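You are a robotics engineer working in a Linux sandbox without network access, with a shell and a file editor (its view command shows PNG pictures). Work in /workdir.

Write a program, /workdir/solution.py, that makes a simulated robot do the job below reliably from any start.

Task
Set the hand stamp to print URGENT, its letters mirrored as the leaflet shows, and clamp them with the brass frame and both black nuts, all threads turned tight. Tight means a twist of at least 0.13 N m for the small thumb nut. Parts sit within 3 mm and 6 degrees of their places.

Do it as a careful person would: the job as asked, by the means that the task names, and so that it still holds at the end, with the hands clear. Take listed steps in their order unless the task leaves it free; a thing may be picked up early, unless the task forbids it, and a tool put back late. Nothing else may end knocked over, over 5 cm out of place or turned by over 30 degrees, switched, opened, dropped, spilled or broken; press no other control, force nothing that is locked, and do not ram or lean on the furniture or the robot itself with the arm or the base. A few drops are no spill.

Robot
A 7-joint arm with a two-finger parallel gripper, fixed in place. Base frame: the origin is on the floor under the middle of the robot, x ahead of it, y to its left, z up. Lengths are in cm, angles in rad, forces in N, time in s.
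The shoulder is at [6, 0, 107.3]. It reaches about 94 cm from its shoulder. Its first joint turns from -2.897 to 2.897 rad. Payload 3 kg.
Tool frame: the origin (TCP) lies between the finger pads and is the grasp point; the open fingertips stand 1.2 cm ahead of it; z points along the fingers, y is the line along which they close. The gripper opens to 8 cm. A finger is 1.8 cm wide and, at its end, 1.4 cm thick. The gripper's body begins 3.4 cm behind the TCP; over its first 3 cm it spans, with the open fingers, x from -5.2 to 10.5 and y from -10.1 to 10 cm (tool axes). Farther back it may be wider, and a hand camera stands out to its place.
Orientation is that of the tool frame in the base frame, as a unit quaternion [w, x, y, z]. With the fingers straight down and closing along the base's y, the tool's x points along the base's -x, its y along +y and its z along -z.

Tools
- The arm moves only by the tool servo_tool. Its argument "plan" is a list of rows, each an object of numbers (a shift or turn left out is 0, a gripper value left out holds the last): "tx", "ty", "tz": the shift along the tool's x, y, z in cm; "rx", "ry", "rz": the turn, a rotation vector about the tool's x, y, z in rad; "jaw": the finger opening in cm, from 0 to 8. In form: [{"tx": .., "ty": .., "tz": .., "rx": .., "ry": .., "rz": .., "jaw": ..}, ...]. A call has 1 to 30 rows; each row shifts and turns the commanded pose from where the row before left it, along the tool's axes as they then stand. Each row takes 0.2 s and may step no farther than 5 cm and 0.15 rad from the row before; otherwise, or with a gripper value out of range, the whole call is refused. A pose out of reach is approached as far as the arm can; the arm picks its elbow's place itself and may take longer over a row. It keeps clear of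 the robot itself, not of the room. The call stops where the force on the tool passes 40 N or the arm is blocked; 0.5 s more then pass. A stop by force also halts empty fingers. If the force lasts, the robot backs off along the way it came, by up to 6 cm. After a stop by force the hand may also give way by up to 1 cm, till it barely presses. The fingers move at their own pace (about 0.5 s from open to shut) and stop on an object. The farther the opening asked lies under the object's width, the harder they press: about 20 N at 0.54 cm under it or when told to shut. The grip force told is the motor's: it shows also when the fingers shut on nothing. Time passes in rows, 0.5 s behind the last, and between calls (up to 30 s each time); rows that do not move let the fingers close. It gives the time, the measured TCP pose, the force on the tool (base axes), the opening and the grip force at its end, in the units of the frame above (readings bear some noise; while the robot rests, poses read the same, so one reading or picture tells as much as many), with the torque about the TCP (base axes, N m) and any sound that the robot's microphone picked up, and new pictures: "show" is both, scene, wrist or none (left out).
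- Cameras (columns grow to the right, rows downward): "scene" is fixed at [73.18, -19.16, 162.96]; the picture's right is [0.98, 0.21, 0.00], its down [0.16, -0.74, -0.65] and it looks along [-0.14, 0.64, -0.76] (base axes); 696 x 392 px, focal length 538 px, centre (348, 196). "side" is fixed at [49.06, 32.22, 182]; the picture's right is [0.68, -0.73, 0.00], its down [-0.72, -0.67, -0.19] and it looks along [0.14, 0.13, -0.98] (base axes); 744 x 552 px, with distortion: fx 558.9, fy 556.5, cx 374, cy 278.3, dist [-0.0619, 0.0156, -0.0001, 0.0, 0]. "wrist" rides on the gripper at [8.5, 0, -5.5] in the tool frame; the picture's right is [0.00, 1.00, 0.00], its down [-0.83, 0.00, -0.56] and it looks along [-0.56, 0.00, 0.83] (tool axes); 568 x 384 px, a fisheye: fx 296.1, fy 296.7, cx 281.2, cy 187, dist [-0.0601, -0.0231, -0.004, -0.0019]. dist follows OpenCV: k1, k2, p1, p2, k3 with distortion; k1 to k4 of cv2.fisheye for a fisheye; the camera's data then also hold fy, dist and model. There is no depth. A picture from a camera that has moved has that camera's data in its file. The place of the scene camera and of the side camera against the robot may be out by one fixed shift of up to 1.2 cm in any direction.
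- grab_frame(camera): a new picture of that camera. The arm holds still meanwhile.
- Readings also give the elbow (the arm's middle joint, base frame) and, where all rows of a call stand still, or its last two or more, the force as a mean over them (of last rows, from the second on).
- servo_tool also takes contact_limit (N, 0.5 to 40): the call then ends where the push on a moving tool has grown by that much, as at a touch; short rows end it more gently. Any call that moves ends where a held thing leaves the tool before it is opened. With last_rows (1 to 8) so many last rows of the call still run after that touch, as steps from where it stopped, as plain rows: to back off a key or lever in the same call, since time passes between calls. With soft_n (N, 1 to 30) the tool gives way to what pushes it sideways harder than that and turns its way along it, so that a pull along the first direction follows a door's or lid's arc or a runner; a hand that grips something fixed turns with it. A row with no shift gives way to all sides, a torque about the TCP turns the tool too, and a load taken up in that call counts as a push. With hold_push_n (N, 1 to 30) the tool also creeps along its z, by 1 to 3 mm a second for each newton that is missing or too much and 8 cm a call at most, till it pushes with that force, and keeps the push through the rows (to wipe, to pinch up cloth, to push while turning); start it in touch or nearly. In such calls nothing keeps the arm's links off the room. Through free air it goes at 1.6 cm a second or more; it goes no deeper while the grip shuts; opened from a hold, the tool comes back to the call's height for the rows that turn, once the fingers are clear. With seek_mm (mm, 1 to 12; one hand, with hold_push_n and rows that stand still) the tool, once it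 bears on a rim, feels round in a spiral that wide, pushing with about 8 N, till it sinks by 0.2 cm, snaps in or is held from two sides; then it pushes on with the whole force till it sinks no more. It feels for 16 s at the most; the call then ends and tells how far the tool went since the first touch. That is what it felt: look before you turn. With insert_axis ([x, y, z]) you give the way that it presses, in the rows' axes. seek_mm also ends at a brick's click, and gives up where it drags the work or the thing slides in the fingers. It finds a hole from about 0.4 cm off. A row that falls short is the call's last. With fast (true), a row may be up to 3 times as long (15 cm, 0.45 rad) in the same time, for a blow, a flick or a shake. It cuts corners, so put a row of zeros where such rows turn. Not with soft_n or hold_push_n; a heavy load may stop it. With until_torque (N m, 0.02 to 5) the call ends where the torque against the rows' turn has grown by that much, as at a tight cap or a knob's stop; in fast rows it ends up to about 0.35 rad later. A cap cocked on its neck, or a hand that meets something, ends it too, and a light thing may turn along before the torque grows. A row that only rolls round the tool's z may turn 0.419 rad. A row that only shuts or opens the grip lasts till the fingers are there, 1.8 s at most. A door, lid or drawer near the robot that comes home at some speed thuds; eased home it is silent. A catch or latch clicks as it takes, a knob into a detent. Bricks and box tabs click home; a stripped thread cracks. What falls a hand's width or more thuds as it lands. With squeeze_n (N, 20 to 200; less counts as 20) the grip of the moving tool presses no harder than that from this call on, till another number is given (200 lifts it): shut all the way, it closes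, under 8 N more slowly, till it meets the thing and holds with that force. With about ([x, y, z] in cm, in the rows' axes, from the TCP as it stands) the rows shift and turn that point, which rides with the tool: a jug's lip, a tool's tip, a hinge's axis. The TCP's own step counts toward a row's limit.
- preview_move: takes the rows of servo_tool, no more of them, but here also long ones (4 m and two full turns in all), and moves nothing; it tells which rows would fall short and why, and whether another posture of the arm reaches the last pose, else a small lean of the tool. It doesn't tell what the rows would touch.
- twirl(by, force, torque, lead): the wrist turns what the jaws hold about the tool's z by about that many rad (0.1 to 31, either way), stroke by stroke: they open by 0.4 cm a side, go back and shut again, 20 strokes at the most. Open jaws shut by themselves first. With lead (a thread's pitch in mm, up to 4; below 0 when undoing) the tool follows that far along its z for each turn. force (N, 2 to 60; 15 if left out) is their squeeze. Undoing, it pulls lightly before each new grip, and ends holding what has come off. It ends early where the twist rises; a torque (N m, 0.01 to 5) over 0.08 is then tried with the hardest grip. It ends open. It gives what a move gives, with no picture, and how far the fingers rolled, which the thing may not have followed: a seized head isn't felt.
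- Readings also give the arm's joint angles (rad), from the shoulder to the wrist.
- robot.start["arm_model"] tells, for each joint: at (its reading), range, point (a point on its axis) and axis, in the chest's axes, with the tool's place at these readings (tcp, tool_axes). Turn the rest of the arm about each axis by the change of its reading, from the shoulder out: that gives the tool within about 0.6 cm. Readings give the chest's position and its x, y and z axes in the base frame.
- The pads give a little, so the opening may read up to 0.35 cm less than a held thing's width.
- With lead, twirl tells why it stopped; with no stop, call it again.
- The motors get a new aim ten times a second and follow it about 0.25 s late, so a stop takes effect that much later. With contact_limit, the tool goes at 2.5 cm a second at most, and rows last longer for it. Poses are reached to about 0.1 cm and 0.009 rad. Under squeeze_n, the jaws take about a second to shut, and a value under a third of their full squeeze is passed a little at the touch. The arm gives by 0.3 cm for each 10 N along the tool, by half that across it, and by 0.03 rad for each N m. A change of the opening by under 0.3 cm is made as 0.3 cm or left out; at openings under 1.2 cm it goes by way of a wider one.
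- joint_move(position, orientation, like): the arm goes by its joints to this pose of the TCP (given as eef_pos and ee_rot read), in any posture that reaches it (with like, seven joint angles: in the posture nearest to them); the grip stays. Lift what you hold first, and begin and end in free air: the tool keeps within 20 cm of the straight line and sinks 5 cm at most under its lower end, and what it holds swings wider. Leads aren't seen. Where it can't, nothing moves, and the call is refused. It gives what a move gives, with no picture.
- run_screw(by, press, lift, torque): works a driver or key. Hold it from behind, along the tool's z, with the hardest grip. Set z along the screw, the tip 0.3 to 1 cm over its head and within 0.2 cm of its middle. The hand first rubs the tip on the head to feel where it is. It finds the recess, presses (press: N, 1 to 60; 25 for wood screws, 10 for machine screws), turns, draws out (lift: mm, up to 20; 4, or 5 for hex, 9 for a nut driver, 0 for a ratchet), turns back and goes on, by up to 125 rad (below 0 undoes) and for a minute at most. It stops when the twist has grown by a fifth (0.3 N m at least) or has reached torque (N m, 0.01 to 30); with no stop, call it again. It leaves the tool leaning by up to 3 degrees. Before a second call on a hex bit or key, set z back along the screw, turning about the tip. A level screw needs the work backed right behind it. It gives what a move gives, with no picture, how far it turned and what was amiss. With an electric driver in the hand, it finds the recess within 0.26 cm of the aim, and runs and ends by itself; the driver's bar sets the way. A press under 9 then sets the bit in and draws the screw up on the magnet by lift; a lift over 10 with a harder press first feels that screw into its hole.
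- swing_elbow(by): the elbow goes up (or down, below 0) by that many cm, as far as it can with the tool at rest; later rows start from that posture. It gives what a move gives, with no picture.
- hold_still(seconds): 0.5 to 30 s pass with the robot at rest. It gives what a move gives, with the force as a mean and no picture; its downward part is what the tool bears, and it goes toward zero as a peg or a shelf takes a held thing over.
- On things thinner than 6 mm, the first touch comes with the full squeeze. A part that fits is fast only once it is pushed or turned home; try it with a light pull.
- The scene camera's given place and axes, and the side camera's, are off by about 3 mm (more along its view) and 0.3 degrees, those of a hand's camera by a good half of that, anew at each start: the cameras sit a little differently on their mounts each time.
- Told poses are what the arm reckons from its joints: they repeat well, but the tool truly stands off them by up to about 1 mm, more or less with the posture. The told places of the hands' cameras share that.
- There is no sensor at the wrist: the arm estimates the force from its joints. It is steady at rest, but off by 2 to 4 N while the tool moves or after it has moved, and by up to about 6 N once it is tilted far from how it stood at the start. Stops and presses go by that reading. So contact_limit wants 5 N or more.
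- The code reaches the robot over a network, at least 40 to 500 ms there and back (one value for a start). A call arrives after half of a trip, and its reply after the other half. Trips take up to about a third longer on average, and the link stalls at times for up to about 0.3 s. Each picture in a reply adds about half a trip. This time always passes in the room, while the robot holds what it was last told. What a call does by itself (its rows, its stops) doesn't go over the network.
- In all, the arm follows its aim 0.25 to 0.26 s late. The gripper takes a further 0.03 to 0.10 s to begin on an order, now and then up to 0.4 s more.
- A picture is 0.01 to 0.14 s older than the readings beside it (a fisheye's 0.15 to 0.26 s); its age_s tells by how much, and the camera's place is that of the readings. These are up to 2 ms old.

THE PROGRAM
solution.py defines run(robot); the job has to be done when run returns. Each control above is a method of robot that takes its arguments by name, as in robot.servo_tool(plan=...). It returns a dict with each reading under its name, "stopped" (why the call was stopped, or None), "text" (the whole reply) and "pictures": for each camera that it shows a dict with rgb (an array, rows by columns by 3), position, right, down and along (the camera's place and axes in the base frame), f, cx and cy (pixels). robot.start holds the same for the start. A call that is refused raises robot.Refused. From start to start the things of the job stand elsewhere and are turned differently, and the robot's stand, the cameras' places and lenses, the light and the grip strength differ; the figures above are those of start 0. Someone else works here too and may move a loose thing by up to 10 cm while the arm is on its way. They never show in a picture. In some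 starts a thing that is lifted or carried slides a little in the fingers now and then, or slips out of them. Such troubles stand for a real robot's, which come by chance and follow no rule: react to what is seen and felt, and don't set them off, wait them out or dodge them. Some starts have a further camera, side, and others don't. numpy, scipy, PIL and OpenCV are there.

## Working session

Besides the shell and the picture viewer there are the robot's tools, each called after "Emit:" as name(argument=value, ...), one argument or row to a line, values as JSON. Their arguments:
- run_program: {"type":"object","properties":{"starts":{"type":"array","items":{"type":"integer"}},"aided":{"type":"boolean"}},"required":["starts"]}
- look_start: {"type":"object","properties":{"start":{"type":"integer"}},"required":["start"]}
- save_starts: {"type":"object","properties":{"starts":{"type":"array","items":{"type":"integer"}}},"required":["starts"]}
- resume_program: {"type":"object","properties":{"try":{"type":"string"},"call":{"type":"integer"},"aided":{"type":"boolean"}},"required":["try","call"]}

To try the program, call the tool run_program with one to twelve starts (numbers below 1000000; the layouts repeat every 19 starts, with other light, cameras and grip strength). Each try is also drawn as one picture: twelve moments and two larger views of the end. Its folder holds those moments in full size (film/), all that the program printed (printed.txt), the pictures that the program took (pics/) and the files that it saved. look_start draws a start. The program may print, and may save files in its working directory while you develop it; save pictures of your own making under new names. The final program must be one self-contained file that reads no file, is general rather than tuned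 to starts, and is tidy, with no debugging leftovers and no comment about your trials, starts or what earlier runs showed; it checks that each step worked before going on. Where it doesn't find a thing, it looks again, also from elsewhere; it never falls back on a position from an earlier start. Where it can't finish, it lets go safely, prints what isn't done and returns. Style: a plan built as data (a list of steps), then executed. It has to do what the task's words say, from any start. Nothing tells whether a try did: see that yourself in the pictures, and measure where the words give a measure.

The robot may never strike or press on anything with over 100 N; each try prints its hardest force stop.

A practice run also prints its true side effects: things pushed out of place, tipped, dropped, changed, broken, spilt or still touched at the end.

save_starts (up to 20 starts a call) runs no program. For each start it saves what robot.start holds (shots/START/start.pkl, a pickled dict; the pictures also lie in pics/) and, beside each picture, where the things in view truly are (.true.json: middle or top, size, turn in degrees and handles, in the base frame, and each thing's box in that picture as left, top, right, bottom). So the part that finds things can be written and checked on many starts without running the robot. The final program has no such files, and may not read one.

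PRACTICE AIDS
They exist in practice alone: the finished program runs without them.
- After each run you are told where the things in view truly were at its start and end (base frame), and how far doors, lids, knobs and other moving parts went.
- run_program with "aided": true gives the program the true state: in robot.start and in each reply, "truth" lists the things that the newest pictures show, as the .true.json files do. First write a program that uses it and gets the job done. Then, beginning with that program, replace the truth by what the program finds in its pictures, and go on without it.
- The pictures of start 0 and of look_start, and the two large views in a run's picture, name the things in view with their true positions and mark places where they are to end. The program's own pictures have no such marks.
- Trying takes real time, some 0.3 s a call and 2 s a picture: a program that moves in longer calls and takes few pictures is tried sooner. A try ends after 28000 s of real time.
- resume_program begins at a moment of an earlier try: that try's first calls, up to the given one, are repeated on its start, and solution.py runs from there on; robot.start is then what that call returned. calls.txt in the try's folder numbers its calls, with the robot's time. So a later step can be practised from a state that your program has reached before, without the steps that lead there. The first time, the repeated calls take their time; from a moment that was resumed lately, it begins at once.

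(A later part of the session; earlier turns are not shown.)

```bash
cd /workdir && cat src/10_geom.py src/20_view.py src/25_calib.py
```

```text
import copy
import functools
import itertools
from dataclasses import dataclass

import cv2
import numpy as np
from scipy import ndimage
from scipy.spatial.transform import Rotation

DEG = np.pi / 180


class Trouble(Exception):
    """A step did not work out."""


# ---------------------------------------------------------------- poses

def pose(shift=(0, 0, 0), turn=(0, 0, 0)):
    """A 4 x 4 pose from a shift and a rotation vector."""
    T = np.eye(4)
    T[:3, :3] = cv2.Rodrigues(np.array(turn, float))[0]
    T[:3, 3] = shift
    return T


def at(x=0.0, y=0.0, z=0.0, yaw=0.0):
    return pose((x, y, z), (0, 0, yaw))


def raised(T, by):
    return at(z=by) @ T


def inv(T):
    return np.linalg.inv(T)


def put(T, points):
    return np.asarray(points, float) @ T[:3, :3].T + T[:3, 3]


def turn_of(T):
    return Rotation.from_matrix(T[:3, :3]).as_rotvec()


def yaw_of(T):
    return np.arctan2(T[1, 0], T[0, 0])


def tilt_of(T):
    return np.arccos(np.clip(T[2, 2], -1, 1))


def apart(A, B):
    return np.linalg.norm(A[:3, 3] - B[:3, 3])


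def level(T, z):
    """The pose set upright at height z."""
    return at(T[0, 3], T[1, 3], z, yaw_of(T))


def wrap(angle):
    return (angle + np.pi) % (2 * np.pi) - np.pi


class Box:
    """A box, given by its spans along the axes of a pose."""

    def __init__(self, xs, ys, zs, T=np.eye(4)):
        spans = np.array([xs, ys, zs], float)
        self.half = np.abs(spans[:, 1] - spans[:, 0]) / 2
        self.T = T @ pose(spans.mean(1))

    def moved(self, T):
        return Box(*np.outer(self.half, (-1, 1)), T @ self.T)

    def grown(self, by):
        return Box(*np.outer(self.half + by, (-1, 1)), self.T)

    def local(self, points):
        return (points - self.T[:3, 3]) @ self.T[:3, :3]

    def distance(self, points):
        out = np.abs(self.local(points)) - self.half
        return np.linalg.norm(np.maximum(out, 0), axis=-1) + np.minimum(out.max(-1), 0)

    def skin(self, step):
        """Points all over the box."""
        axes = [np.linspace(-h, h, int(np.ceil(2 * h / step)) + 1) for h in self.half]
        grid = np.stack(np.meshgrid(*axes), -1).reshape(-1, 3)
        return put(self.T, grid[(np.abs(grid) > self.half - 1e-6).any(1)])

    def hides(self, eye, points):
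        """Which points the box hides from the eye."""
        a = self.local(eye)
        d = self.local(points) - a + 1e-9
        t0, t1 = (-self.half - a) / d, (self.half - a) / d
        enter, leave = np.minimum(t0, t1).max(-1), np.maximum(t0, t1).min(-1)
        return (enter < leave) & (leave > 0) & (enter < 0.995)


# ---------------------------------------------------------------- the hand

TIP = 1.2
DOWN = pose(turn=(0, np.pi, 0))
MOUNT = pose((8.5, 0, -5.5), (0, -0.5976, 0)) @ at(yaw=np.pi / 2)
HAND = [Box((-2.6, 2.6), (-10.1, 10.1), (-11, -3.4)), Box((-5.3, -2.6), (-1.7, 1.7), (-9, -3.9))]
STALK = [Box((2.6, 10.6), (-1.8, 1.8), (-11, -3.9)), Box((-6, 6), (-9, 9), (-24, -11))]


def fingers(gap):
    """The two fingers as boxes in the tool frame."""
    boxes = []
    for side in (-1, 1):
        y = side * (gap / 2 + np.array([0, 1.4, 0.7, 2.1, 2.7]))
        boxes += [Box((-0.9, 0.9), y[[0, 1]], (-0.75, TIP)),
                  Box((-1.0, 1.0), y[[2, 3]], (-1.6, -0.75)),
                  Box((-1.05, 1.05), y[[2, 4]], (-3.4, -1.6))]
    return boxes


# ---------------------------------------------------------------- pictures

TONES = {
    'grey': lambda r, g, b: (r + g + b) / 3,
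    'blue': lambda r, g, b: b,
    'red': lambda r, g, b: 200 * (r - g) / (r + g + 10),
    'brass': lambda r, g, b: 400 * (g - 0.6 * r - 0.4 * b) / (r + g + 10),
    'pale': lambda r, g, b: 200 * (3 * g - 2.2 * r - 0.8 * b) / (r + g + 10),
    'wood': lambda r, g, b: 200 * (r - b) / (r + b + 40),
    'warm': lambda r, g, b: 2 * r - b,
}


class View:
    """A picture of the hand's fisheye camera, with what hides the scene from it."""

    def __init__(self, picture, eye, blockers=()):
        self.rgb = picture['rgb'].astype(np.float32)
        self.focal = np.array([picture['f'], picture['fy']])
        self.centre = np.array([picture['cx'], picture['cy']])
        self.lens = np.r_[picture['dist'][::-1], 1]
        self.eye = eye
        self.place = eye[:3, 3]
        self.blockers = list(blockers)
        self.tones = {}

    def behind(self, boxes):
        """The same picture with more things in the way."""
        view = copy.copy(self)
        view.blockers = self.blockers + list(boxes)
        return view

    def tone(self, name):
        if name not in self.tones:
            self.tones[name] = TONES[name](*np.moveaxis(self.rgb, 2, 0))
        return self.tones[name]

    def over_table(self, name):
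        """A tone, counted from the level that it has on the table's wood."""
        wood = self.tone('wood')[::4, ::4]
        low, high = np.percentile(wood, (65, 85))
        return self.tone(name) - np.median(self.tone(name)[::4, ::4][(wood >= low) & (wood <= high)])

    def project(self, points):
        q = (points - self.place) @ self.eye[:3, :3]
        r = np.hypot(q[..., 0], q[..., 1]) + 1e-9
        angle = np.minimum(np.arctan2(r, q[..., 2]), 1.3)
        return self.centre + self.focal * q[..., :2] * (angle * np.polyval(self.lens, angle ** 2) / r)[..., None]

    def on_plane(self, pixels, z):
        """Where the pixels' rays meet the level plane at height z."""
        q = (np.asarray(pixels, float) - self.centre) / self.focal
        r = np.linalg.norm(q, axis=-1, keepdims=True) + 1e-9
        angle = r
        for _ in range(8):
            angle = r / np.polyval(self.lens, np.minimum(angle, 1.3) ** 2)
        rays = np.concatenate([q / r * np.sin(angle), np.cos(angle)], -1) @ self.eye[:3, :3].T
        return self.place + rays * (z - self.place[2]) / np.minimum(rays[..., 2:], -0.05)

    def sees(self, points, margin=4):
        uv = self.project(points)
        seen = (uv > margin).all(-1) & (uv < np.array(self.rgb.shape[1::-1]) - margin).all(-1)
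        seen &= np.linalg.norm(uv - self.centre, axis=-1) < 280 - margin
        for box in self.blockers:
            seen &= ~box.hides(self.place, points)
        return seen

    def sample(self, tone, uv):
        return ndimage.map_coordinates(self.tone(tone), [uv[..., 1], uv[..., 0]], order=1, mode='nearest')


def grid(T, half_x, half_y, step):
    """Points on the xy plane of a pose; rows run along its y."""
    x, y = (np.arange(-round(h / step), round(h / step) + 1) * step for h in (half_x, half_y))
    x, y = np.meshgrid(x, y)
    return put(T, np.stack([x, y, 0 * x], -1))


class Outline:
    """Edges of a flat face that stands out in one tone, anticlockwise round it.

    With a wall, the face is the top of a prism that shows in the same tone all over."""

    def __init__(self, loops, z, tone, sign=1, wall=0.0, step=0.25, trim=0.15):
        self.loops = [np.array(loop, float) for loop in loops]
        self.z, self.tone, self.sign, self.wall = z, tone, sign, wall
        points, along = [], []
        for loop in self.loops:
            for a, b in zip(loop, np.roll(loop, -1, 0)):
                length = np.linalg.norm(b - a)
                count = int(max(length - 2 * trim, 0) / step) + 1
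                for s in length / 2 + (np.arange(count) - (count - 1) / 2) * step:
                    points.append([*(a + (b - a) * s / length), z])
                    along.append([*(b - a) / length, 0])
        self.points, self.along = np.array(points), np.array(along)
        self.out = np.cross(self.along, [0, 0, 1])
        self.mask = np.zeros((400, 400), np.uint8)
        cv2.fillPoly(self.mask, [np.int32(np.round(loop * 100 + 200)) for loop in self.loops], 1)

    def covers(self, points, eye):
        """Whether the prism is seen from the eye (own frame) in line with these points."""
        covered = np.zeros(points.shape[:-1], bool)
        for z in np.linspace(self.z - self.wall, self.z, 4):
            q = eye[:2] + (points - eye)[..., :2] * (z - eye[2]) / (points[..., 2:] - eye[2])
            q = np.clip(np.round(q * 100 + 200), 0, 399).astype(int)
            covered |= self.mask[q[..., 1], q[..., 0]] > 0
        return covered

    def visible(self, eye):
        """The points of the silhouette, seen from the eye (own frame), and which of them count."""
        points = self.points.copy()
        if not self.wall:
            return points, np.full(len(points), eye[2] > self.z)
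        points[((eye - points) * self.out).sum(1) > 0, 2] -= self.wall
        clear = ~self.covers(points + 0.03 * self.out, eye) & ~self.covers(points + 0.1 * self.out, eye)
        return points, clear & (eye[2] > self.z)


def rectangle(x, y):
    return [(-x, -y), (x, -y), (x, y), (-x, y)]


def circle(radius, x=0.0, count=16):
    """The polygon whose sides touch the circle."""
    a = np.arange(count) * 2 * np.pi / count
    return np.c_[np.cos(a), np.sin(a)] * radius / np.cos(np.pi / count) + (x, 0)


def find_edges(view, tone, sign, points, along, out, reach):
    """For each model point, the steepest fall of the tone across its edge, within reach pixels."""
    uv = view.project(points)
    tangent = view.project(points + 0.01 * along) - uv
    normal = tangent[:, ::-1] * [1, -1] / (np.linalg.norm(tangent, axis=1, keepdims=True) + 1e-12)
    normal *= np.sign(((view.project(points + 0.01 * out) - uv) * normal).sum(1, keepdims=True))
    s = np.arange(-reach - 2, reach + 2.01, 0.25)
    slope = 4 * ndimage.gaussian_filter1d(view.sample(tone, uv[:, None] + s[:, None] * normal[:, None]), 3, order=1)
    slope = -sign * slope if sign else np.abs(slope)
    k = np.argmax((slope * (1 - 0.4 * (s / reach) ** 2))[:, 8:-8], 1) + 8
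    i = np.arange(len(k))
    for _ in range(2):
        k = np.clip(k + np.argmax([slope[i, k - 1], slope[i, k] + 1e-6, slope[i, k + 1]], 0) - 1, 7, len(s) - 8)
    a, b, c = slope[i, k - 1], slope[i, k], slope[i, k + 1]
    offset = s[k] + 0.25 * np.clip((a - c) / (2 * (a - 2 * b + c) - 1e-9), -1, 1)
    return uv + offset[:, None] * normal, normal, np.where((b >= a) & (b >= c), b, 0)


def solve(residuals, spread, start=None, rounds=4):
    """Robust least squares on pixel residuals, with each unknown held near 0 by its spread."""
    spread = np.asarray(spread, float)
    free = np.flatnonzero(spread)
    x = np.zeros(len(spread)) if start is None else start.copy()
    r = residuals(x)
    J = np.array([(residuals(x + 1e-4 * np.eye(len(x))[k]) - r) / 1e-4 for k in free]).T
    for _ in range(rounds):
        weight = 1 / (1 + (r / max(0.3, 1.5 * np.median(np.abs(r)))) ** 2)
        prior = 1 / spread[free] ** 2
        step = np.linalg.solve((J.T * weight) @ J + np.diag(prior), -(J.T * weight) @ r - prior * x[free])
        x[free] += step
        r = r + J @ step
    return x, r


FLAT = (1, 1, 0, 0, 0, 0.3)
RAISED = (1, 1, 0.5, 0, 0, 0.3)
FREE = (1, 1, 0.5, 0.2, 0.2, 0.3)


def fit(outlines, guess, views, spread=FLAT, reaches=(5, 3, 2, 2), floor=4):
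    """Moves a model from its guessed pose onto the edges in the views.

    The spread tells how far each of its own six axes may give. Returns the pose and the share of
    the visible edge points that agree with it."""
    x, share = np.zeros(7), 0.0
    T = guess
    for reach in reaches:
        found, expected = [], 0
        for view, line in itertools.product(views, outlines):
            points, ok = line.visible(put(inv(T), view.place))
            ok = ok & view.sees(put(T, points))
            if not ok.any():
                continue
            expected += ok.sum()
            uv, normal, strength = find_edges(view, line.tone, line.sign, put(T, points[ok]),
                                              line.along[ok] @ T[:3, :3].T, line.out[ok] @ T[:3, :3].T, reach)
            good = strength > floor
            found.append((view, points[ok][good], uv[good], normal[good]))
        if sum(len(f[1]) for f in found) < 10:
            return T, 0.0

        def residuals(x):
            moved = guess @ pose(x[:3], x[3:6])
            return np.concatenate([((v.project(put(moved, p)) - uv) * n).sum(1) for v, p, uv, n in found]) + x[6]

        x, r = solve(residuals, (*spread, 0.3), x)
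        T = guess @ pose(x[:3], x[3:6])
        share = (np.abs(r) < 0.8).sum() / expected
    return T, share


def find_mount(picture):
    """The hand camera's pose in the tool frame, from the borders of the wide open finger pads."""
    points, along, out = [], [], []
    for side, s in itertools.product((-1, 1), np.linspace(-0.6, 0.6, 12)):
        points += [(0.95, side * (4.885 - 0.017 * s), 0.3 + s), (s, side * 4.74, -0.645)]
        along += [(0, 0, 1), (1, 0, 0)]
        out += [(0, side, 0)] * 2
    points, along, out = (np.array(a, float) for a in (points, along, out))

    def view(x):
        return View(picture, pose(x[:3]) @ MOUNT @ pose(turn=x[3:]))

    x = np.zeros(6)
    for reach in (14, 8, 3, 2):
        uv, normal, strength = find_edges(view(x), 'grey', -1, points, along, out, reach)
        good = strength > 4
        if good.sum() < 30:
            return None
        x, r = solve(lambda x: ((view(x).project(points) - uv) * normal).sum(1)[good], [1] * 3 + [0.003] * 3, x)
    return view(x).eye if np.percentile(np.abs(r), 80) < 0.7 else None
```

```bash
cd /workdir && cat src/35_parts.py src/40_find.py
```

```text
# ---------------------------------------------------------------- the things of the job

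# The blocks' widths and the corners of their raised, mirrored letters (x, y in 0.1 mm).
LETTERS = {
    'U': (1.8, [[-77, 75, -77, -17, -70, -39, -51, -60, -17, -73, 17, -73, 51, -60, 70, -39, 77, -17, 77, 75,
                 49, 75, 49, -19, 38, -34, 16, -45, -16, -45, -38, -34, -49, -19, -49, 75]]),
    'R': (1.7, [[72, 74, -11, 74, -40, 68, -64, 50, -72, 26, -61, 2, -33, -16, -19, -14, -71, -74, -37, -74,
                 13, -19, 44, -19, 44, -74, 72, -74], [44, 46, 44, 9, -18, 9, -47, 27, -19, 46]]),
    'G': (1.9, [[-82, 8, -81, -30, -64, -54, -30, -72, 12, -74, 51, -62, 76, -36, 82, 5, 74, 40, 46, 65, 6, 75,
                 -35, 70, -70, 49, -53, 29, -19, 46, 17, 46, 45, 33, 54, 12, 51, -27, 26, -44, -11, -47,
                 -38, -37, -48, -22, -3, -20, -3, 8]]),
    'E': (1.5, [[-61, 75, -61, 47, 32, 47, 32, 17, -46, 17, -46, -11, 32, -11, 32, -47, -61, -47, -61, -75,
                 61, -75, 61, 75]]),
    'N': (2.0, [[-86, 74, -86, -74, -62, -74, 59, 36, 59, -74, 86, -74, 86, 74, 62, 74, -59, -36, -59, 74]]),
    'T': (1.6, [[-67, 75, -67, 47, -14, 47, -14, -75, 14, -75, 14, 47, 67, 47, 67, 75]]),
    'F': (1.4, [[-55, 75, -55, 47, 28, 47, 28, 15, -41, 15, -41, -13, 28, -13, 28, -75, 55, -75, 55, 75]]),
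    'C': (1.8, [[-55, -58, -20, -73, 15, -73, 48, -58, 68, -32, 71, 4, 66, 36, 42, 62, 7, 75, -30, 72, -67, 48,
                 -49, 32, -14, 49, 21, 44, 41, 27, 44, -1, 40, -28, 18, -44, -11, -48, -34, -41]]),
}
WORD = 'URGENT'

# The holder's frame lies in the middle of its top face, x to the right and y away from the robot.
TABLE = 74.0
HOLDER_HEIGHT = 8.2
CHANNEL_END, CHANNEL_DEPTH = 5.3, 0.8
STUD_X, STUD_HEIGHT = 7.95, 1.2
FRAME_THICKNESS, NUT_HEIGHT = 0.4, 1.0
NUT_LEVELS = (FRAME_THICKNESS, STUD_HEIGHT - 0.35, 1.6)     # on the frame, a stud's tip or the letters
HOLDER_FACE = Outline([rectangle(9.3, 1.8)], 0, 'blue')
STAND = [Box((-9.3, 9.3), (-1.8, 1.8), (-0.6, 0)),
         Box((-10.4, 10.4), (-2.9, 2.9), (-HOLDER_HEIGHT, -0.6)),
         Box((-12.3, 12.3), (-1.5, 1.5), (-HOLDER_HEIGHT, -6.5))]
STAND += [Box((x - 0.2, x + 0.2), (-0.2, 0.2), (0, STUD_HEIGHT)) for x in (-STUD_X, STUD_X)]
LEAFLET_WIDTH, LEAFLET_HEIGHT, LEAFLET_LEAN = 42.0, 29.7, 26 * DEG

PAD = grid(pose((0, 0, 0.3), (np.pi / 2, 0, 0)), 0.9, 0.9, 0.05).reshape(-1, 3)


def pinch(point, bite, yaw, lean=0.0):
    """The tool pose whose pads reach down by bite below a point and are centred there (angles in degrees)."""
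    T = at(yaw=yaw * DEG) @ pose(turn=(0, lean * DEG, 0)) @ DOWN
    pad = put(T, PAD)
    low = pad[:, 2].min()
    middle = pad[pad[:, 2] < low + bite].mean(0)
    return pose(point - np.r_[middle[:2], low + bite]) @ T


PLAY = 1.2      # how much wider than a part the fingers open round it
TIPPING = 70 * DEG


@dataclass(eq=False)
class Grip:
    """A tool pose in a part's frame, with the part's width between the pads."""
    tool: np.ndarray
    width: float
    cost: float = 0.0
    across: bool = True     # the fingers close across the holder
    skew: tuple = (0, 0, 0)  # the turn that they give the part as they close

    def turned(self, P):
        """The pose that a part at P has once it is gripped."""
        return P @ pose(self.tool[:3, 3], self.skew) @ pose(-self.tool[:3, 3])

    @property
    def opening(self):
        return self.width + PLAY + min(1.0, 3 * np.linalg.norm(self.skew))


@dataclass(eq=False)
class Kind:
    """The make of a part; its frame lies in the middle of its underside."""
    name: str
    shape: list
    outlines: list
    turns: tuple            # the turns that leave it looking the same
    grips: list             # with which it can be fitted
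    rough_grips: list       # with which it can only be moved on the table
    least_share: float = 0.4    # of its edges that must agree with a picture
    spread: tuple = FLAT
    upright: 'Kind' = None  # what it is once it is stood up again, if it has fallen over

    def skin(self):
        return np.vstack([box.skin(0.4) for box in self.shape])

    def boxes(self, T):
        return [box.moved(T) for box in self.shape]


@dataclass(eq=False)
class Part:
    kind: Kind
    pose: np.ndarray
    fitted: bool = False
    seen_from: float = 0.0
    turns: float = 0.0      # that a nut has been given on its stud
    seated: bool = False    # it has resisted being turned back
    twists: tuple = ()      # that it has borne without turning
    upside_down: bool = False   # a nut looks the same either way up, but has its thread at one end only

    @property
    def twist(self):
        return np.mean(self.twists[-3:]) if self.twists else 0.0

    @property
    def tipping_grips(self):
        """The grips for turning the part toward upright; none if it is upright."""
        return self.kind.grips if self.kind.upright else NUT_TIPPING if self.upside_down else []


def rough_grips(top, bite, widths):
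    """Grips from all sides on a small part; the skew ones turn it into line as they close."""
    grips = []
    for yaw, lean, skew, roll in itertools.product((0, 90, 180, 270), (0, 20, 40, -15), (0, -15, 15, -30, 30, 44), (0, -9, 9)):
        turn = turn_of(at(yaw=(yaw + skew) * DEG) @ pose(turn=(roll * DEG, 0, 0)) @ at(yaw=-yaw * DEG))
        cost = max(lean / 40, -lean / 10) + abs(skew) / 15 + abs(roll) / 5
        grips.append(Grip(pinch((0, 0, top), bite, yaw, lean), widths[yaw % 180 == 0], cost, skew=turn))
    return grips


def tipping_grips(point, bite, width):
    """Grips from which the hand can tip a part by TIPPING so that its +x side comes up."""
    return [Grip(pinch(point, bite, yaw, lean), width) for yaw, lean in ((0, 45), (180, -25))]


def letter_block(letter):
    width, loops = LETTERS[letter]
    xs = (-width / 2, width / 2)
    shape = [Box(xs, (-1.2, 1.2), (0, 0.8)), Box(xs, (-0.9, 0.9), (0.8, 2.2)),
             Box((0.15 - width / 2, width / 2 - 0.15), (-0.75, 0.75), (2.2, 2.4))]
    glyph = Outline([np.reshape(loop, (-1, 2)) / 100 for loop in loops], 2.4, 'red', wall=0.2, step=0.1, trim=0.06)
    grips = [Grip(pinch((min(0, width - 1.85) / 2, 0, 2.2), 0.9, yaw), 1.8) for yaw in (0, 180)]
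    grips += [Grip(pinch((0, 0, 2.2), 0.66, yaw, lean), width, 1 + lean / 30, False)
              for yaw, lean in ((90, 0), (-90, 0), (-90, 20), (-90, 35))]
    turns = (0, np.pi) if letter == 'N' else (0,)
    return Kind(letter, shape, [glyph], turns, grips, rough_grips(2.2, 0.9, (width, 1.8)), 0.6)


def brass_frame():
    zs = (0, FRAME_THICKNESS)
    shape = [Box(side * np.array([5.3, 9.3]), (-1.8, 1.8), zs) for side in (-1, 1)]
    shape += [Box((-5.3, 5.3), side * np.array([0.93, 1.8]), zs) for side in (-1, 1)]
    loops = [rectangle(9.3, 1.8), rectangle(5.31, 0.93)[::-1]]
    loops += [circle(0.25, x, 8)[::-1] for x in (-STUD_X, STUD_X)]
    grips = [Grip(pinch((x, 0, FRAME_THICKNESS), 0.8, yaw), 3.6, abs(x) / 4) for x in (0, -2.5, 2.5) for yaw in (0, 180)]
    grips += [Grip(pinch((x, 0, FRAME_THICKNESS), bite, yaw, lean), 4.0, cost, False)
              for lean, bite, cost in ((34, 0.65, 2), (26, 0.56, 3)) for x in (-7.3, 7.3) for yaw in (-90, 90)]
    return Kind('frame', shape, [Outline(loops, FRAME_THICKNESS, 'brass')], (0, np.pi), grips, grips, 0.4, (1, 1, 0.3, 0.005, 0.01, 0.1))


def thumb_nut():
    shape = [Box((-1.07, 1.07), (-1.07, 1.07), (0, NUT_HEIGHT))]
    outlines = [Outline([circle(1.07, count=24)], NUT_HEIGHT, 'warm', -1, wall=NUT_HEIGHT),
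                Outline([circle(0.27, count=12)], NUT_HEIGHT, 'blue', -1)]

    def grip(yaw, lean):
        return Grip(pinch((0, 0, NUT_HEIGHT), 0.72, yaw, lean), 2.14, max(lean / 30, -lean / 12))

    grips = [grip(*angles) for angles in ((0, 0), (90, 0), (180, 0), (255, 25), (255, 33), (255, 45))]
    rough = [grip(0, lean) for lean in (0, 12, 25, 29, 33, 38, 45, -15, -21, -26)]
    return Kind('nut', shape, outlines, tuple(np.arange(24) * 15 * DEG), grips, rough, 0.45, (1, 1, 0, 0, 0, 0))


FRAME, NUT = brass_frame(), thumb_nut()
NUT_TIPPING = tipping_grips((0.25, 0, NUT_HEIGHT), 0.7, 2.14)
REST_HEIGHT = 1.4
REST_SHAPE = [Box(side * np.array([5.8, 7.1]), (-2.6, 2.6), (0, REST_HEIGHT)) for side in (-1, 1)]
FRAME_REST = Kind('rest', REST_SHAPE + [Box((-5.8, 5.8), (-0.6, 0.6), (0, 0.5))], [], (0,), [], [])
KINDS = {letter: letter_block(letter) for letter in LETTERS}


def fallen(kind, way, shape, tilt, yaw, grip_x, grip_width):
    """A part that has tipped over toward +x by tilt degrees; its grips are those for standing it up."""
    T = pose(turn=(0, tilt * DEG, 0)) @ at(yaw=yaw * DEG)
    points = put(T, np.vstack([box.skin(3) for box in shape]))
    low, high = points.min(0), points.max(0)
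    length, width, height = high - low
    T = pose(-np.r_[(low + high)[:2] / 2, low[2]]) @ T
    bite = max(1.0, height - 0.7)
    grips = tipping_grips((grip_x, 0, height), bite, grip_width)
    turns = (0, np.pi) if way == 'face' else (0,)
    return Kind(f'{kind.name} on its {way}', [box.moved(T) for box in shape], [], turns, grips,
                rough_grips(height, bite, (length, width)), upright=kind)


@functools.cache
def fallen_kinds(kind):
    """The ways in which a part can lie after a fall."""
    if kind is FRAME:
        return []
    if kind is NUT:
        disc = [Box((-1.0, 1.0), (-0.45, 0.45), (0, NUT_HEIGHT), at(yaw=k * np.pi / 4)) for k in range(4)]
        return [fallen(kind, 'rim', disc, 90, 0, 0.3, 2.14)]
    width = LETTERS[kind.name][0]
    return [fallen(kind, 'side', kind.shape, 90, 0, 0.7, 1.8),
            fallen(kind, 'back', kind.shape, 102, 90, 0.45, width),
            fallen(kind, 'face', kind.shape, 180, 90, 0.45, width)]


def home_of(letter):
    """A letter's pose in the holder's frame, with the row closed up to the right."""
    before = sum(LETTERS[other][0] for other in WORD[:WORD.index(letter)])
    return at(CHANNEL_END - before - LETTERS[letter][0] / 2, 0, -CHANNEL_DEPTH)


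# ---------------------------------------------------------------- finding things

STENCIL_YAWS = np.arange(0, 360, 6) * DEG
GLYPH_HEIGHT = 2.35


def patches(mask, least):
    """The pixels (x, y) of each connected patch of a mask."""
    labels, _ = ndimage.label(mask, np.ones((3, 3)))
    for k, (rows, cols) in enumerate(ndimage.find_objects(labels), 1):
        y, x = np.nonzero(labels[rows, cols] == k)
        if len(x) >= least:
            yield np.c_[x + cols.start, y + rows.start]


def spots(view, mask, z, radii, reach):
    """The middles of the mask's patches that have one of these radii on the level plane at z."""
    for pixels in patches(mask, 12):
        middle, radius = cv2.minEnclosingCircle(np.float32(view.on_plane(pixels, z)[:, :2]))
        point = np.array([*middle, z])
        ray = view.place - point
        near = np.linalg.norm(ray) < min(reach, 2 * ray[2])
        if near and radii[0] < radius < radii[1] and view.sees(grid(pose(point), 0.8, 0.8, 0.8)).all():
            yield point


def find_bars(view, tone, sign, z, span, window, count):
    """Likely poses of an 18.6 x 3.6 face at height z, with a window in it or none."""
    step = 0.3
    points = grid(at(*view.on_plane(view.centre - (0, 60), z)), span, span, step)
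    image, seen = sign * view.sample(tone, view.project(points)), view.sees(points)
    image[~seen] = np.median(image[seen])
    yaws, scores = np.arange(0, 180, 4) * DEG, []
    for yaw in yaws:
        x, y, _ = np.abs(np.moveaxis(grid(at(yaw=-yaw), 11, 11, step), 2, 0))
        face = (x < 9.3) & (y < 1.8) & ~(window & (x < 5.3) & (y < 0.9))
        round_it = (x < 10.5) & (y < 2.8) & ~face
        scores.append(cv2.filter2D(image, -1, face / face.sum() - round_it / round_it.sum()))
    best, which = np.max(scores, 0), np.argmax(scores, 0)
    for _ in range(count):
        cell = np.unravel_index(np.argmax(best), best.shape)
        yield at(*points[cell], yaws[which[cell]])
        best[np.linalg.norm(points - points[cell], axis=-1) < 6] = -np.inf


def find_holder(view):
    """The holder's pose, or None."""
    guesses = find_bars(view, 'wood', -1, TABLE + HOLDER_HEIGHT, 50, False, 4)
    fits = [fit([HOLDER_FACE], T, [view], FLAT, (8, 5, 3, 2)) for T in guesses]
    T, share = max(fits, key=lambda f: f[1])
    if share < 0.5:
        return None
    return T if T[:3, 1] @ (T[:3, 3] - SHOULDER) > 0 else T @ at(yaw=np.pi)


def find_frame(view, floor=TABLE):
    """The brass frame's pose, if it lies at a height or a little above; it may be cut off by the picture's edge."""
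    for T in find_bars(view, 'brass', 1, floor + 1.5, 30, True, 2):
        T, share = fit(FRAME.outlines, T @ at(z=-0.4), [view], (1, 1, 1, 0.03, 0.05, 0.1), (10, 6, 3, 2))
        if share > 0.5 and -0.6 < T[2, 3] - floor < 3:
            yield FRAME, T
            return


def is_whole(view, kind, T):
    return kind is not FRAME or view.sees(put(T, [(x, y, FRAME_THICKNESS) for x, y in rectangle(9.3, 1.8)])).sum() >= 3


def find_nuts(view, floor=TABLE, spread=NUT.spread):
    """The poses of the nuts that lie flat at a height."""
    dark = view.over_table('wood') < -26
    if floor > TABLE:
        dark &= view.over_table('grey') < -25
    for point in spots(view, dark, floor + NUT_HEIGHT, (0.8, 1.7), 34):
        T, share = fit(NUT.outlines, at(*point[:2], floor), [view], spread)
        shows_hole = fit(NUT.outlines[1:], T, [view], NUT.spread, (2,))[1] > 0.6
        if share > NUT.least_share and (shows_hole or floor > TABLE):
            yield NUT, T


def normalised(rows):
    rows = rows - rows.mean(-1, keepdims=True)
    return rows / (np.linalg.norm(rows, axis=-1, keepdims=True) + 1e-9)


@functools.cache
def stencils(kind):
    """A block's letter at each turn, as small pictures."""
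    mask = cv2.GaussianBlur(np.float32(kind.outlines[0].mask), (0, 0), 10)
    pictures = []
    for yaw in STENCIL_YAWS:
        x, y, _ = np.int32(np.moveaxis(grid(at(yaw=-yaw), 1.2, 1.2, 0.1), 2, 0) * 100 + 200).clip(0, 399)
        pictures.append(mask[y, x].ravel())
    return normalised(np.array(pictures))


def read_letter(view, point, kinds):
    """How well, by which block and in which pose the red shape at a point is matched."""
    image = view.sample('red', view.project(grid(pose(point), 1.7, 1.7, 0.1)))
    windows = normalised(np.lib.stride_tricks.sliding_window_view(image, (25, 25)).reshape(11, 11, -1))
    scores = np.array([windows @ stencils(kind).T for kind in kinds])
    which, row, col, k = np.unravel_index(np.argmax(scores), scores.shape)
    return scores.max(), kinds[which], pose(point) @ at((col - 5) * 0.1, (row - 5) * 0.1, -GLYPH_HEIGHT, STENCIL_YAWS[k])


def find_letters(view):
    """The kinds and poses of the blocks that stand upright on the table."""
    for point in spots(view, view.over_table('red') > 22, TABLE + GLYPH_HEIGHT, (0.6, 1.5), 28):
        score, kind, T = read_letter(view, point, list(KINDS.values()))
        if score > 0.8:
            T, share = fit(kind.outlines, T, [view], FLAT, (4, 3, 2, 2))
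            if share > kind.least_share:
                yield kind, T


def find_leaning(view, kind, floor):
    """The poses, the best first, in which a block may stand or lean on a stretch of floor."""
    points = grid(raised(floor, GLYPH_HEIGHT), 9, 1, 1).reshape(-1, 3)
    readings = sorted((read_letter(view, point, [kind]) for point in points[view.sees(points)]), key=lambda r: -r[0])
    fits = [fit(kind.outlines, T, [view], FREE, (5, 4, 3, 2, 2)) for score, _, T in readings[:6] if score > 0.5]
    return [(kind, T) for T, share in sorted(fits, key=lambda f: -f[1]) if share > 0.85]


def likeness(view, kind, points):
    """How much more like a part than like the table the points look: up to 1, and down to -1 for red."""
    uv, seen = view.project(points), view.sees(points)
    if seen.sum() < 50:
        return np.zeros(seen.shape, np.float32)
    wood, pale = (tone - np.median(tone[seen]) for tone in (view.sample('wood', uv), view.sample('pale', uv)))
    return np.float32(seen * (np.clip(-wood / 40, 0, 1) if kind is NUT else np.clip(pale / 12, -1, 1) * (wood > -40)))


def silhouette(kind, T, eye, points):
    """What likeness would give for a fallen part at a pose."""
    hidden = [box.hides(eye, 2 * points - eye) for box in kind.boxes(T)]
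    if kind.upright is NUT:
        return np.float32(np.any(hidden, 0))
    body = hidden[0] | hidden[1]
    faces_eye = kind.boxes(T)[2].local(eye)[2] > 0
    return np.float32(np.where(hidden[2] & (faces_eye | ~body), -0.6, body))


def match_fallen(view, kinds, point, yaws):
    """How well, by which way of lying and in which pose a fallen part explains what is seen over a point."""
    middle = point + (0, 0, 1.1)
    x, y, z = view.place - middle
    points = grid(at(*middle, np.arctan2(y, x)) @ pose(turn=(0, np.arctan2(np.hypot(x, y), z), 0)), 3.0, 3.0, 0.1)
    image = cv2.GaussianBlur(likeness(view, kinds[0].upright, points), (0, 0), 0.8)
    matches = []
    for kind, yaw in itertools.product(kinds, yaws):
        stencil = cv2.GaussianBlur(silhouette(kind, at(*point, yaw), view.place, points[8:-8, 8:-8]), (0, 0), 0.8)
        _, score, _, (col, row) = cv2.minMaxLoc(cv2.matchTemplate(image, stencil, cv2.TM_CCOEFF_NORMED))
        matches.append((score, kind, yaw, points[row + 22, col + 22]))
    score, kind, yaw, seen = max(matches, key=lambda match: match[0])
    return score, kind, at(*view.on_plane(view.project(seen), middle[2])[:2], point[2], yaw)
```

```bash
cd /workdir && cat src/70_job.py src/90_run.py src/dbg.py tail.py
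```

```text
# ---------------------------------------------------------------- the job

NUT_OPEN, NUT_SHUT, HARDEST = 2.6, 1.75, 0     # finger openings
NUDGES = [(0, 0)] + [put(at(yaw=2.4 * k), (0, 0.065 * np.sqrt(k + 3), 0))[:2] for k in range(22)]     # a spiral
FREE_TURNS, THREAD_TURNS = 4.2, 6.3
CLIMB = 0.045   # by how much a nut's corner spreads the pads
TIGHT = 0.13


class Job(Worker):
    """The steps of setting the stamp."""

    def calibrate(self):
        """Finds how the hand camera sits."""
        self.mount = find_mount(self.robot.start['pictures']['wrist'])
        for yaw in (0.0, 0.4, -0.8, 1.2):
            if self.mount is not None:
                return
            self.move(self.arm.aim @ at(yaw=yaw), jaw=8)
            self.mount = find_mount(self.arm.picture())
        if self.mount is None:
            self.mount = MOUNT

    def find_stamp(self):
        """Looks for the holder from high above, beginning where the scene camera points."""
        camera = self.robot.start['pictures']['scene']
        place, along = np.array(camera['position']), np.array(camera['along'])
        ahead = bearing(place + along * (TABLE - place[2]) / along[2])
        for turn, reach in ((0, 62), (-20, 62), (20, 62), (40, 55), (-40, 55), (0, 70), (0, 48)):
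            self.move(at(*SHOULDER[:2], TABLE + 30, ahead + turn * DEG) @ at(reach) @ DOWN)
            overview = self.look()
            if (holder := find_holder(overview)) is None:
                continue
            self.bench = Bench(holder)
            self.bench.chart(overview)
            view = self.look_at(put(holder, (0, -2, 0)), 20, leans=(0, 20), yaws=(90, 0, 180, 270))
            if view and self.refit_holder(view, (1, 1, 0, 0, 0, 0.1), (10, 5, 3, 2)):
                self.bench.chart(view)
                self.bench.scan(view)
                return
        raise Trouble('the holder is not to be seen')

    def find_parts(self):
        for place in NEAR_PLACES:
            self.survey(self.bench.on_table(*place)[:3, 3])

    def refit_holder(self, view, spread=(0.2, 0.2, 0, 0, 0, 0.01), reaches=(6, 3, 2, 2)):
        """Follows the holder, which has some play in its stand; tells whether it was seen."""
        carried = self.part.kind.boxes(self.arm.pose @ self.held) if self.part else []
        T, share = fit([HOLDER_FACE], self.bench.holder, [view.behind(self.bench.boxes(self.bench.parts) + carried)], spread, reaches)
        if share > 0.5:
            for part in self.bench.fitted():
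                part.pose = T @ self.bench.local(part.pose)
            self.bench.holder = T
        return share > 0.5

    def follow_holder(self, view):
        if not self.refit_holder(view) and not self.refit_holder(view, (1, 1, 0, 0, 0, 0.1), (10, 5, 3, 2)):
            raise Trouble('the holder is not at its place')

    def on_holder(self, P):
        return self.bench.holder @ P

    def find_placed(self, kind, home, view, heights):
        """A list with the pose, in the holder's frame, of a part that was let go at its home; empty if it isn't seen."""
        view = view.behind(self.bench.boxes(self.bench.parts) if kind is not NUT else [])
        spread = (0.3, 0.15, 0.3, 0.03, 0.03, 0.03) if kind is not NUT else (0.1, 0.1, 0.3, 0, 0, 0)
        fits = [fit(kind.outlines, self.on_holder(raised(home, z)), [view], spread, (10, 5, 3, 2)) for z in heights]
        T, share = max(fits, key=lambda f: f[1])
        return [self.bench.local(T)] if share > kind.least_share else []

    def confirm(self, part, home, heights):
        """Checks that a part that was let go sits at its home; it is first looked for at these heights over it."""
        def seated(P):
            miss = inv(home) @ P
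            return abs(miss[2, 3]) < 0.29 and abs(miss[1, 3]) < 0.3 and tilt_of(miss) < 7 * DEG

        point = self.on_holder(home)[:3, 3]
        found = self.find_placed(part.kind, home, self.look(), heights)
        if not any(map(seated, found)) and (view := self.look_at(point, 15, leans=(0, -15, 20))):
            found += self.find_placed(part.kind, home, view, heights)
        if not found:
            self.bench.leads[part.kind] = point
            raise Trouble(f'the {part.kind.name} is not at its place')
        P = found[-1]
        part.fitted = seated(P)
        part.upside_down = part.kind is NUT and not part.fitted and abs(P[2, 3] - FRAME_THICKNESS) < 0.25
        part.pose = self.on_holder(level(P, FRAME_THICKNESS) if part.upside_down else P)
        self.bench.parts.append(part)
        if part.upside_down:
            raise Trouble('the nut slides down its stud, so it is upside down')
        if not part.fitted:
            raise Trouble(f'the {part.kind.name} has not dropped into place')

    def hover(self, P, home):
        """Carries the held part to a pose by the holder, from which it can go on to its home; returns a view."""
        self.travel(self.on_holder(P) @ inv(self.held), then=[self.on_holder(raised(home, z)) @ inv(self.held) for z in (2.6, 1)])
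        view = self.look()
        self.check_held(view)
        return view

    def sink(self, start, depth, enough, low_end=(0, 0, 0), step=0.12):
        """Lowers the held part from a pose on the holder; where it meets an edge, it is tried a little aside."""
        for x, y in NUDGES:
            self.place(self.on_holder(at(x, y) @ start), step=0.5)
            self.lower(depth, step)
            if put(self.bench.local(self.arm.pose @ self.held), low_end)[2] < put(start, low_end)[2] - enough:
                return
            self.move(raised(self.arm.aim, depth), step=0.5)
            self.check_held(self.look())
        raise Trouble(f'the {self.part.kind.name} does not go into its place')

    def set_letter(self, letter):
        """Closes up the row with the next block and sets that block in behind it."""
        home = home_of(letter)
        final = at(-0.05 if letter == WORD[-1] else -0.25) @ home
        above = at(z=CHANNEL_DEPTH + 0.3)
        self.fetch(KINDS[letter], self.on_holder(home))
        self.follow_holder(self.hover(home @ at(-0.6, 0, HOVER), home))
        if letter != WORD[0]:
            self.move(self.on_holder(home @ above @ at(-0.6)) @ inv(self.held), contact_limit=10)
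            self.arm.move(self.on_holder(home @ above @ at(0.06)) @ inv(self.held), step=0.12)
        depth = 1.05 if self.grip.across else 0.08
        self.sink(final @ above, depth, depth - 0.32)
        self.confirm(self.release(), final, (0, 0.8))

    def set_frame(self):
        """Lays the frame over the letters and studs."""
        self.fetch(FRAME, self.bench.holder)
        self.follow_holder(self.hover(at(0, -5, 2.6), np.eye(4)))
        self.move(self.on_holder(at(0, 0, 2.6)) @ inv(self.held), step=1.5)
        self.check_held(self.look())
        if self.grip.across:
            self.sink(at(z=1.9), 1.45, 0.95)
        else:
            # A finger reaches into the window, so that end stays up while the other goes over its stud.
            end = -np.sign(self.grip.tool[0, 3]) * CHANNEL_END
            tilted = at(end, 0, 1.75) @ pose(turn=(0, np.sign(end) * 5.5 * DEG, 0)) @ at(-end)
            self.sink(tilted, 0.85, 0.53, (end, 0, 0))
        self.confirm(self.release(3.2), np.eye(4), (0, 1.2))

    def follow_frame(self, view):
        """Follows the holder by the frame that covers it."""
        carried = NUT.boxes(self.arm.pose @ self.held) if self.part else []
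        view = view.behind(self.bench.boxes(part for part in self.bench.parts if part.kind is not FRAME) + carried)
        T, share = fit(FRAME.outlines, self.bench.holder, [view], (0.15, 0.15, 0, 0, 0, 0.008), (6, 3, 2, 2))
        if share > FRAME.least_share:
            self.bench.holder = T

    def set_nut(self, side):
        """Sets a nut on the tip of a stud."""
        home = at(side * STUD_X, 0, NUT_LEVELS[1])
        self.fetch(NUT, self.on_holder(home))
        self.follow_frame(self.hover(raised(home, 1.9), home))
        self.sink(raised(home, 0.55), 0.68, 0.36, step=0.08)
        self.confirm(self.release(2), home, (0, -0.45))

    def stroke_for(self, side):
        """The tool poses, a row apart, of the longest clockwise stroke round a stud that there is room for."""
        yaws = np.arange(300, -61, -5)
        for lean, tips, least, row in ((0, 0.25, 55, 22), (45, 0.35, 30, 8.5)):
            def tool(yaw):
                return self.on_holder(pinch((side * STUD_X, 0, FRAME_THICKNESS + tips + 0.75), 0.75, yaw, lean))

            def free(yaw):
                between_letters = lean == 0 and abs(yaw % 180 - 90) < 50
                wound_up = abs(twist_of(tool(yaw)) - yaw_of(self.bench.holder) - yaw * DEG) > 1
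                return (not between_letters and not wound_up and within_reach(raised(tool(yaw), 2))
                        and self.bench.allows(tool(yaw), NUT_OPEN, self.bench.fitted(), 0.1))

            longest = max((list(run) for ok, run in itertools.groupby(yaws, free) if ok), key=len, default=[0])
            span = min(longest[0] - longest[-1], 85)
            if span >= least:
                middle = (longest[0] + longest[-1]) / 2
                return [tool(yaw) for yaw in np.linspace(middle + span / 2, middle - span / 2, int(np.ceil(span / row)) + 1)]
        raise Trouble('the hand has no room to turn the nut')

    def turn(self, steps):
        if not self.arm.follow(steps):
            raise Trouble(self.arm.reply['stopped'] or 'a stroke was out of reach')

    def straddle(self, side):
        """Brings the open fingers down round a nut; returns their stroke, at whose end they then stand."""
        stroke = self.stroke_for(side)
        # The open fingers pass the end letter only where they close across the holder.
        entry = int(np.argmax([abs(self.bench.local(T)[1, 1]) for T in stroke]))
        self.travel(raised(stroke[entry], 2), jaw=NUT_OPEN + 0.3)
        before = self.bench.holder
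        self.follow_frame(self.look())
        stroke = [self.bench.holder @ inv(before) @ T for T in stroke]
        self.move(stroke[entry], contact_limit=10)
        self.turn([NUT_OPEN, *stroke[entry:]])
        return stroke

    def wind(self, nut, stroke, turns, shut=NUT_SHUT):
        """Repeats a stroke for so many turns; the open fingers begin and end at its end."""
        cycle = [*stroke[::-1], stroke[0], shut, *stroke[1:], stroke[-1], NUT_OPEN]
        each = (twist_of(stroke[0]) - twist_of(stroke[-1])) / (2 * np.pi)
        for _ in range(int(np.ceil(turns / abs(each)))):
            self.turn(cycle)
            self.arm.take_up_drift()
            nut.turns += each

    def twist_borne(self, stroke, shut):
        """The twist that the nut bears along a stroke, or None if it follows the fingers.

        A nut that stands still spreads the pads as they climb over one of its corners. The twist
        is what the reading drops by when the fingers open there, with the arm at rest."""
        steps = [T for A, B in zip(stroke, stroke[1:]) for T in between(A, B, turn=0.11)][-12:]
        self.turn([*steps[::-1], steps[0], shut])
        gaps, borne = [], None
        while borne is None and len(steps) > 1:
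            steps.pop(0)
            self.turn(steps[:1])
            gaps.append(self.arm.gap)
            if np.ptp(gaps) > CLIMB / 2 and (gaps[-1] > gaps[-2] or len(steps) == 1):
                twist = self.arm.reply['ft_torque'][2]
                self.arm.jaws(NUT_OPEN)
                twist -= self.arm.reply['ft_torque'][2]
                if np.ptp(gaps) > CLIMB or abs(twist) > TIGHT / 2:
                    borne = twist
                else:
                    self.arm.jaws(shut)
        self.turn([NUT_OPEN, *steps])
        return borne

    def nut_on(self, side):
        nuts = [part for part in self.bench.fitted() if part.kind is NUT]
        return next((nut for nut in nuts if side * self.bench.local(nut.pose)[0, 3] > 0), None)

    def run_down(self, side):
        """Spins the nut most of the way down its stud."""
        if not self.nut_on(side):
            self.set_nut(side)
        nut = self.nut_on(side)
        if nut.turns < FREE_TURNS:
            self.wind(nut, self.straddle(side), FREE_TURNS - nut.turns)
            self.move(raised(self.arm.aim, 2), step=0.9)

    def stands_high(self, side):
        """Lifts the fingers off a nut and looks whether it is still up on its stud."""
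        self.move(raised(self.arm.aim, 2), step=0.9)
        found = self.find_placed(NUT, at(side * STUD_X, 0, FRAME_THICKNESS), self.look(), (0, 0.4))
        return any(P[2, 3] > FRAME_THICKNESS + 0.3 for P in found)

    def seat(self, side, stroke):
        """Turns the nut till it stands still; if it then turns back freely, it has only jammed and is backed off."""
        nut = self.nut_on(side)
        self.wind(nut, stroke, THREAD_TURNS - nut.turns)
        while self.twist_borne(stroke, NUT_SHUT) is None:
            if nut.turns > 2 * THREAD_TURNS:
                nut.fitted, nut.turns = not self.stands_high(side), 0.0
                raise Trouble('the nut turns on without getting tight')
            self.wind(nut, stroke, 0.1)
        self.wind(nut, stroke, 0.3, HARDEST)
        nut.turns = THREAD_TURNS
        self.turn(stroke[::-1])
        nut.seated = self.twist_borne(stroke[::-1], NUT_SHUT) is not None
        if not nut.seated:
            self.wind(nut, stroke[::-1], 1.6)
        self.turn(stroke)
        if not nut.seated:
            raise Trouble('the nut jammed without clamping')

    def tighten_nut(self, side):
        """Turns the nut home and then, in the hardest grip, tight."""
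        self.run_down(side)
        nut = self.nut_on(side)
        stroke = self.straddle(side)
        if not nut.seated:
            self.seat(side, stroke)
        for _ in range(8):
            self.wind(nut, stroke, 0.1, HARDEST)
            if (twist := self.twist_borne(stroke, HARDEST)) is not None:
                nut.twists += (twist,)
            if len(nut.twists) >= 3 and nut.twist > TIGHT:
                break
        print(f'The nut stands still in the hardest grip and bears {nut.twist:.2f} N m.')
        if self.stands_high(side):
            nut.seated, nut.twists = False, ()
            raise Trouble('the nut stands too high')
        nut.pose = self.on_holder(at(side * STUD_X, 0, FRAME_THICKNESS))

    def check_tight(self):
        """Gives more strokes to a nut that has not borne the twist asked for."""
        for side in (-1, 1):
            if not self.nut_on(side) or self.nut_on(side).twist < TIGHT:
                self.tighten_nut(side)
            if self.nut_on(side).twist < TIGHT:
                raise Trouble('a nut has borne too little twist')

    def inspect(self):
        """Checks from above that every part is still at its place."""
        def seen(kind, home):
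            T, share = fit(kind.outlines, self.on_holder(home), [view], kind.spread)
            return share > kind.least_share and apart(level(self.bench.local(T), 0), level(home, 0)) < 0.5

        unseen = [(KINDS[letter], home_of(letter)) for letter in WORD] + [(FRAME, np.eye(4))]
        unseen += [(NUT, at(side * STUD_X, 0, FRAME_THICKNESS)) for side in (-1, 1)]
        for x in (0, STUD_X, -STUD_X):
            if unseen and (view := self.look_at(self.on_holder(at(x))[:3, 3], 17)):
                unseen = [entry for entry in unseen if not seen(*entry)]
        if unseen:
            raise Trouble(f'the {unseen[0][0].name} is not seen at its place')

    def withdraw(self):
        """Leaves the hand open and well above the bench."""
        if self.part:
            self.arm.move(raised(self.arm.aim, TABLE - self.arm.aim[2, 3]), step=0.3, contact_limit=8)
            self.release()
        self.arm.move(raised(self.arm.aim, max(0, TABLE + 20 - self.arm.aim[2, 3])))


PLAN = [
    ('calibrate the hand camera', Job.calibrate),
    ('find the stamp', Job.find_stamp),
    ('find the parts', Job.find_parts),
    *[(f'set the letter {letter}', Job.set_letter, letter) for letter in WORD],
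    ('lay on the brass frame', Job.set_frame),
    ('set on the left nut', Job.set_nut, -1),
    ('run the left nut down', Job.run_down, -1),
    ('tighten the left nut', Job.tighten_nut, -1),
    ('set on the right nut', Job.set_nut, 1),
    ('run the right nut down', Job.run_down, 1),
    ('tighten the right nut', Job.tighten_nut, 1),
    ('make sure that both nuts are tight', Job.check_tight),
    ('inspect the stamp', Job.inspect),
]
ATTEMPTS = 6


def attempt(job, name, action, *arguments):
    """Runs an action once; tells whether it went well."""
    try:
        action(job, *arguments)
        return True
    except (Trouble, job.robot.Refused) as trouble:
        print(f'{name}: {trouble}')
        return False


def carry_out(job, name, action, *arguments):
    for _ in range(ATTEMPTS):
        if attempt(job, name, action, *arguments):
            return True
        if not any(attempt(job, 'let go', Job.let_go) for _ in range(3)):
            break
    return False


def run(robot):
    job = Job(robot)
    left = list(PLAN)
    while left and carry_out(job, *left[0]):
        left.pop(0)
    attempt(job, 'withdraw', Job.withdraw)
    if left:
        print('Not done: ' + ', '.join(step[0] for step in left))
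    else:
        print('The stamp is set to URGENT and clamped.')


import pickle as _pk, inspect as _in, time as _tm, traceback as _tb
_LOG = []; _EV = []; _TAG = ['']
_note = Arm.note
def _n(self, reply):
    _LOG.append((_TAG[0], dict(reply)))
    if reply.get('stopped'): _ev('stop', reply['stopped'][:70], reply['eef_pos'], reply['ft_force'], reply['ft_torque'][2])
    return _note(self, reply)
Arm.note = _n
def _six(T): return np.r_[T[:3,3],turn_of(T)/DEG].round(2).tolist()
def _ev(*a): _EV.append((len(_LOG)-1, _LOG[-1][1]['time_s'], _TAG[0], *a))
_fit = fit
def fit(outlines, guess, views, *a, **k):
    T, s = _fit(outlines, guess, views, *a, **k); who = _in.stack(0)[1].function
    if who == 'seen': who = 'inspect'
    if who == '<listcomp>': who = _in.stack(0)[2].function
    if who not in ('find_letters','find_nuts','find_frame','find_holder'): _ev(who, _six(inv(guess) @ T), round(float(s), 2), T)
    return T, s
def _wrap(name, info):
    f = getattr(Job, name)
    def g(self, *a, **k):
        _ev(name, *info(self, *a)); return f(self, *a, **k)
    setattr(Job, name, g)
def _g(grip): s = split(grip.tool); return f'grip x{s[0]:.1f} yaw{wrap(s[3])/DEG:.0f} lean{s[5]/DEG:.0f} skew{(np.array(grip.skew)/DEG).round().tolist() if any(grip.skew) else 0}'
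_wrap('take', lambda s, p, g, P: (p.kind.name, _g(g), _six(s.bench.local(P))))
_wrap('shift', lambda s, p, g: (p.kind.name,))
_wrap('set_down', lambda s, P: (_six(s.bench.local(P)),))
_wrap('release', lambda s, *a: (_six(s.bench.local(s.arm.pose @ s.held)), s.arm.reply['ft_force']))
_wrap('search', lambda s, k, p: (k.name, put(inv(s.bench.holder), p).round(1).tolist()))
_mf = match_fallen
def match_fallen(*a):
    r = _mf(*a)
    if r[0] > 0.4 or len(a[3]) != 20: _ev('match', round(r[0], 2), r[1].name, _six(r[2]))
    return r
_at = attempt
def attempt(job, name, action, *a):
    def act(job, *a):
        try: action(job, *a)
        except (Trouble, job.robot.Refused) as t: _ev('TROUBLE', str(t)[:80]); raise
    return _at(job, name, act, *a)
_tw = Job.twist_borne
def _t(self, stroke, *a):
    n = len(_LOG); r = _tw(self, stroke, *a); _ev('twist' if twist_of(stroke[0]) > twist_of(stroke[-1]) else 'UNDO', None if r is None else round(float(r), 2), [q['finger_gap'] for _, q in _LOG[n:-2]], _LOG[-3][1]['grasp_force']); return r
Job.twist_borne = _t
_co = carry_out
def carry_out(job, name, *a):
    b = job.bench
    if b: _ST.append((name, len(_LOG) - 1 + len(_PV), dict(mount=job.mount, aim=job.arm.aim, holder=b.holder, frame=b.map_frame, wood=b.wood.astype('u1'), paper=b.paper.astype('u1'), leaflet=(b.leaflet.T, b.leaflet.half), clutter=b.clutter.astype('f4'), parts=[(p.kind.name, p.pose, p.fitted, p.seen_from) for p in b.parts])))
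    _TAG[0] = name; _JOB[:] = [job]; return _co(job, name, *a)
_JOB = []; _ST = []
def restore(job, s):
    job.mount = s['mount']; job.arm.aim = s['aim']; b = job.bench = Bench(s['frame'] @ at(0, 6, HOLDER_HEIGHT)); b.holder = s['holder']
    b.wood, b.paper, b.clutter = s['wood'] * 1.0, s['paper'] * 1.0, s['clutter'] * 1.0; b.leaflet.T, b.leaflet.half = s['leaflet']
    K = [NUT, FRAME, FRAME_REST, *KINDS.values()]; K += [f for k in K if k is not FRAME_REST for f in fallen_kinds(k)]
    b.parts = [Part({k.name: k for k in K}[n], *r) for n, *r in s['parts']]
def dump():
    _pk.dump(_LOG, open('log.pkl', 'wb')); _pk.dump(_EV, open('ev.pkl', 'wb'))
    print('t', _LOG[-1][1]['time_s'], 'calls', len(_LOG), 'cpu', round(_tm.process_time()))
_PV = []
_re = Arm.reaches
def _r(self, *p):
    ok = _re(self, *p); _PV.append(ok)
    if not ok: _ev('preview no', _six(p[-1]))
    return ok
Arm.reaches = _r
_d = dump
def dump(): _pk.dump(_PV, open('pv.pkl', 'wb')); _pk.dump(_ST, open('st.pkl', 'wb')); _d()

_uw = Job.unwind
def _u(self):
    n = len(_LOG); _uw(self)
    if len(_LOG) > n: _ev('unwind', _LOG[n-1][1]['joint angles'], self.arm.reply['joint angles'])
Job.unwind = _u

_run = run
def run(robot):
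    try: _run(robot)
    finally: dump()
```

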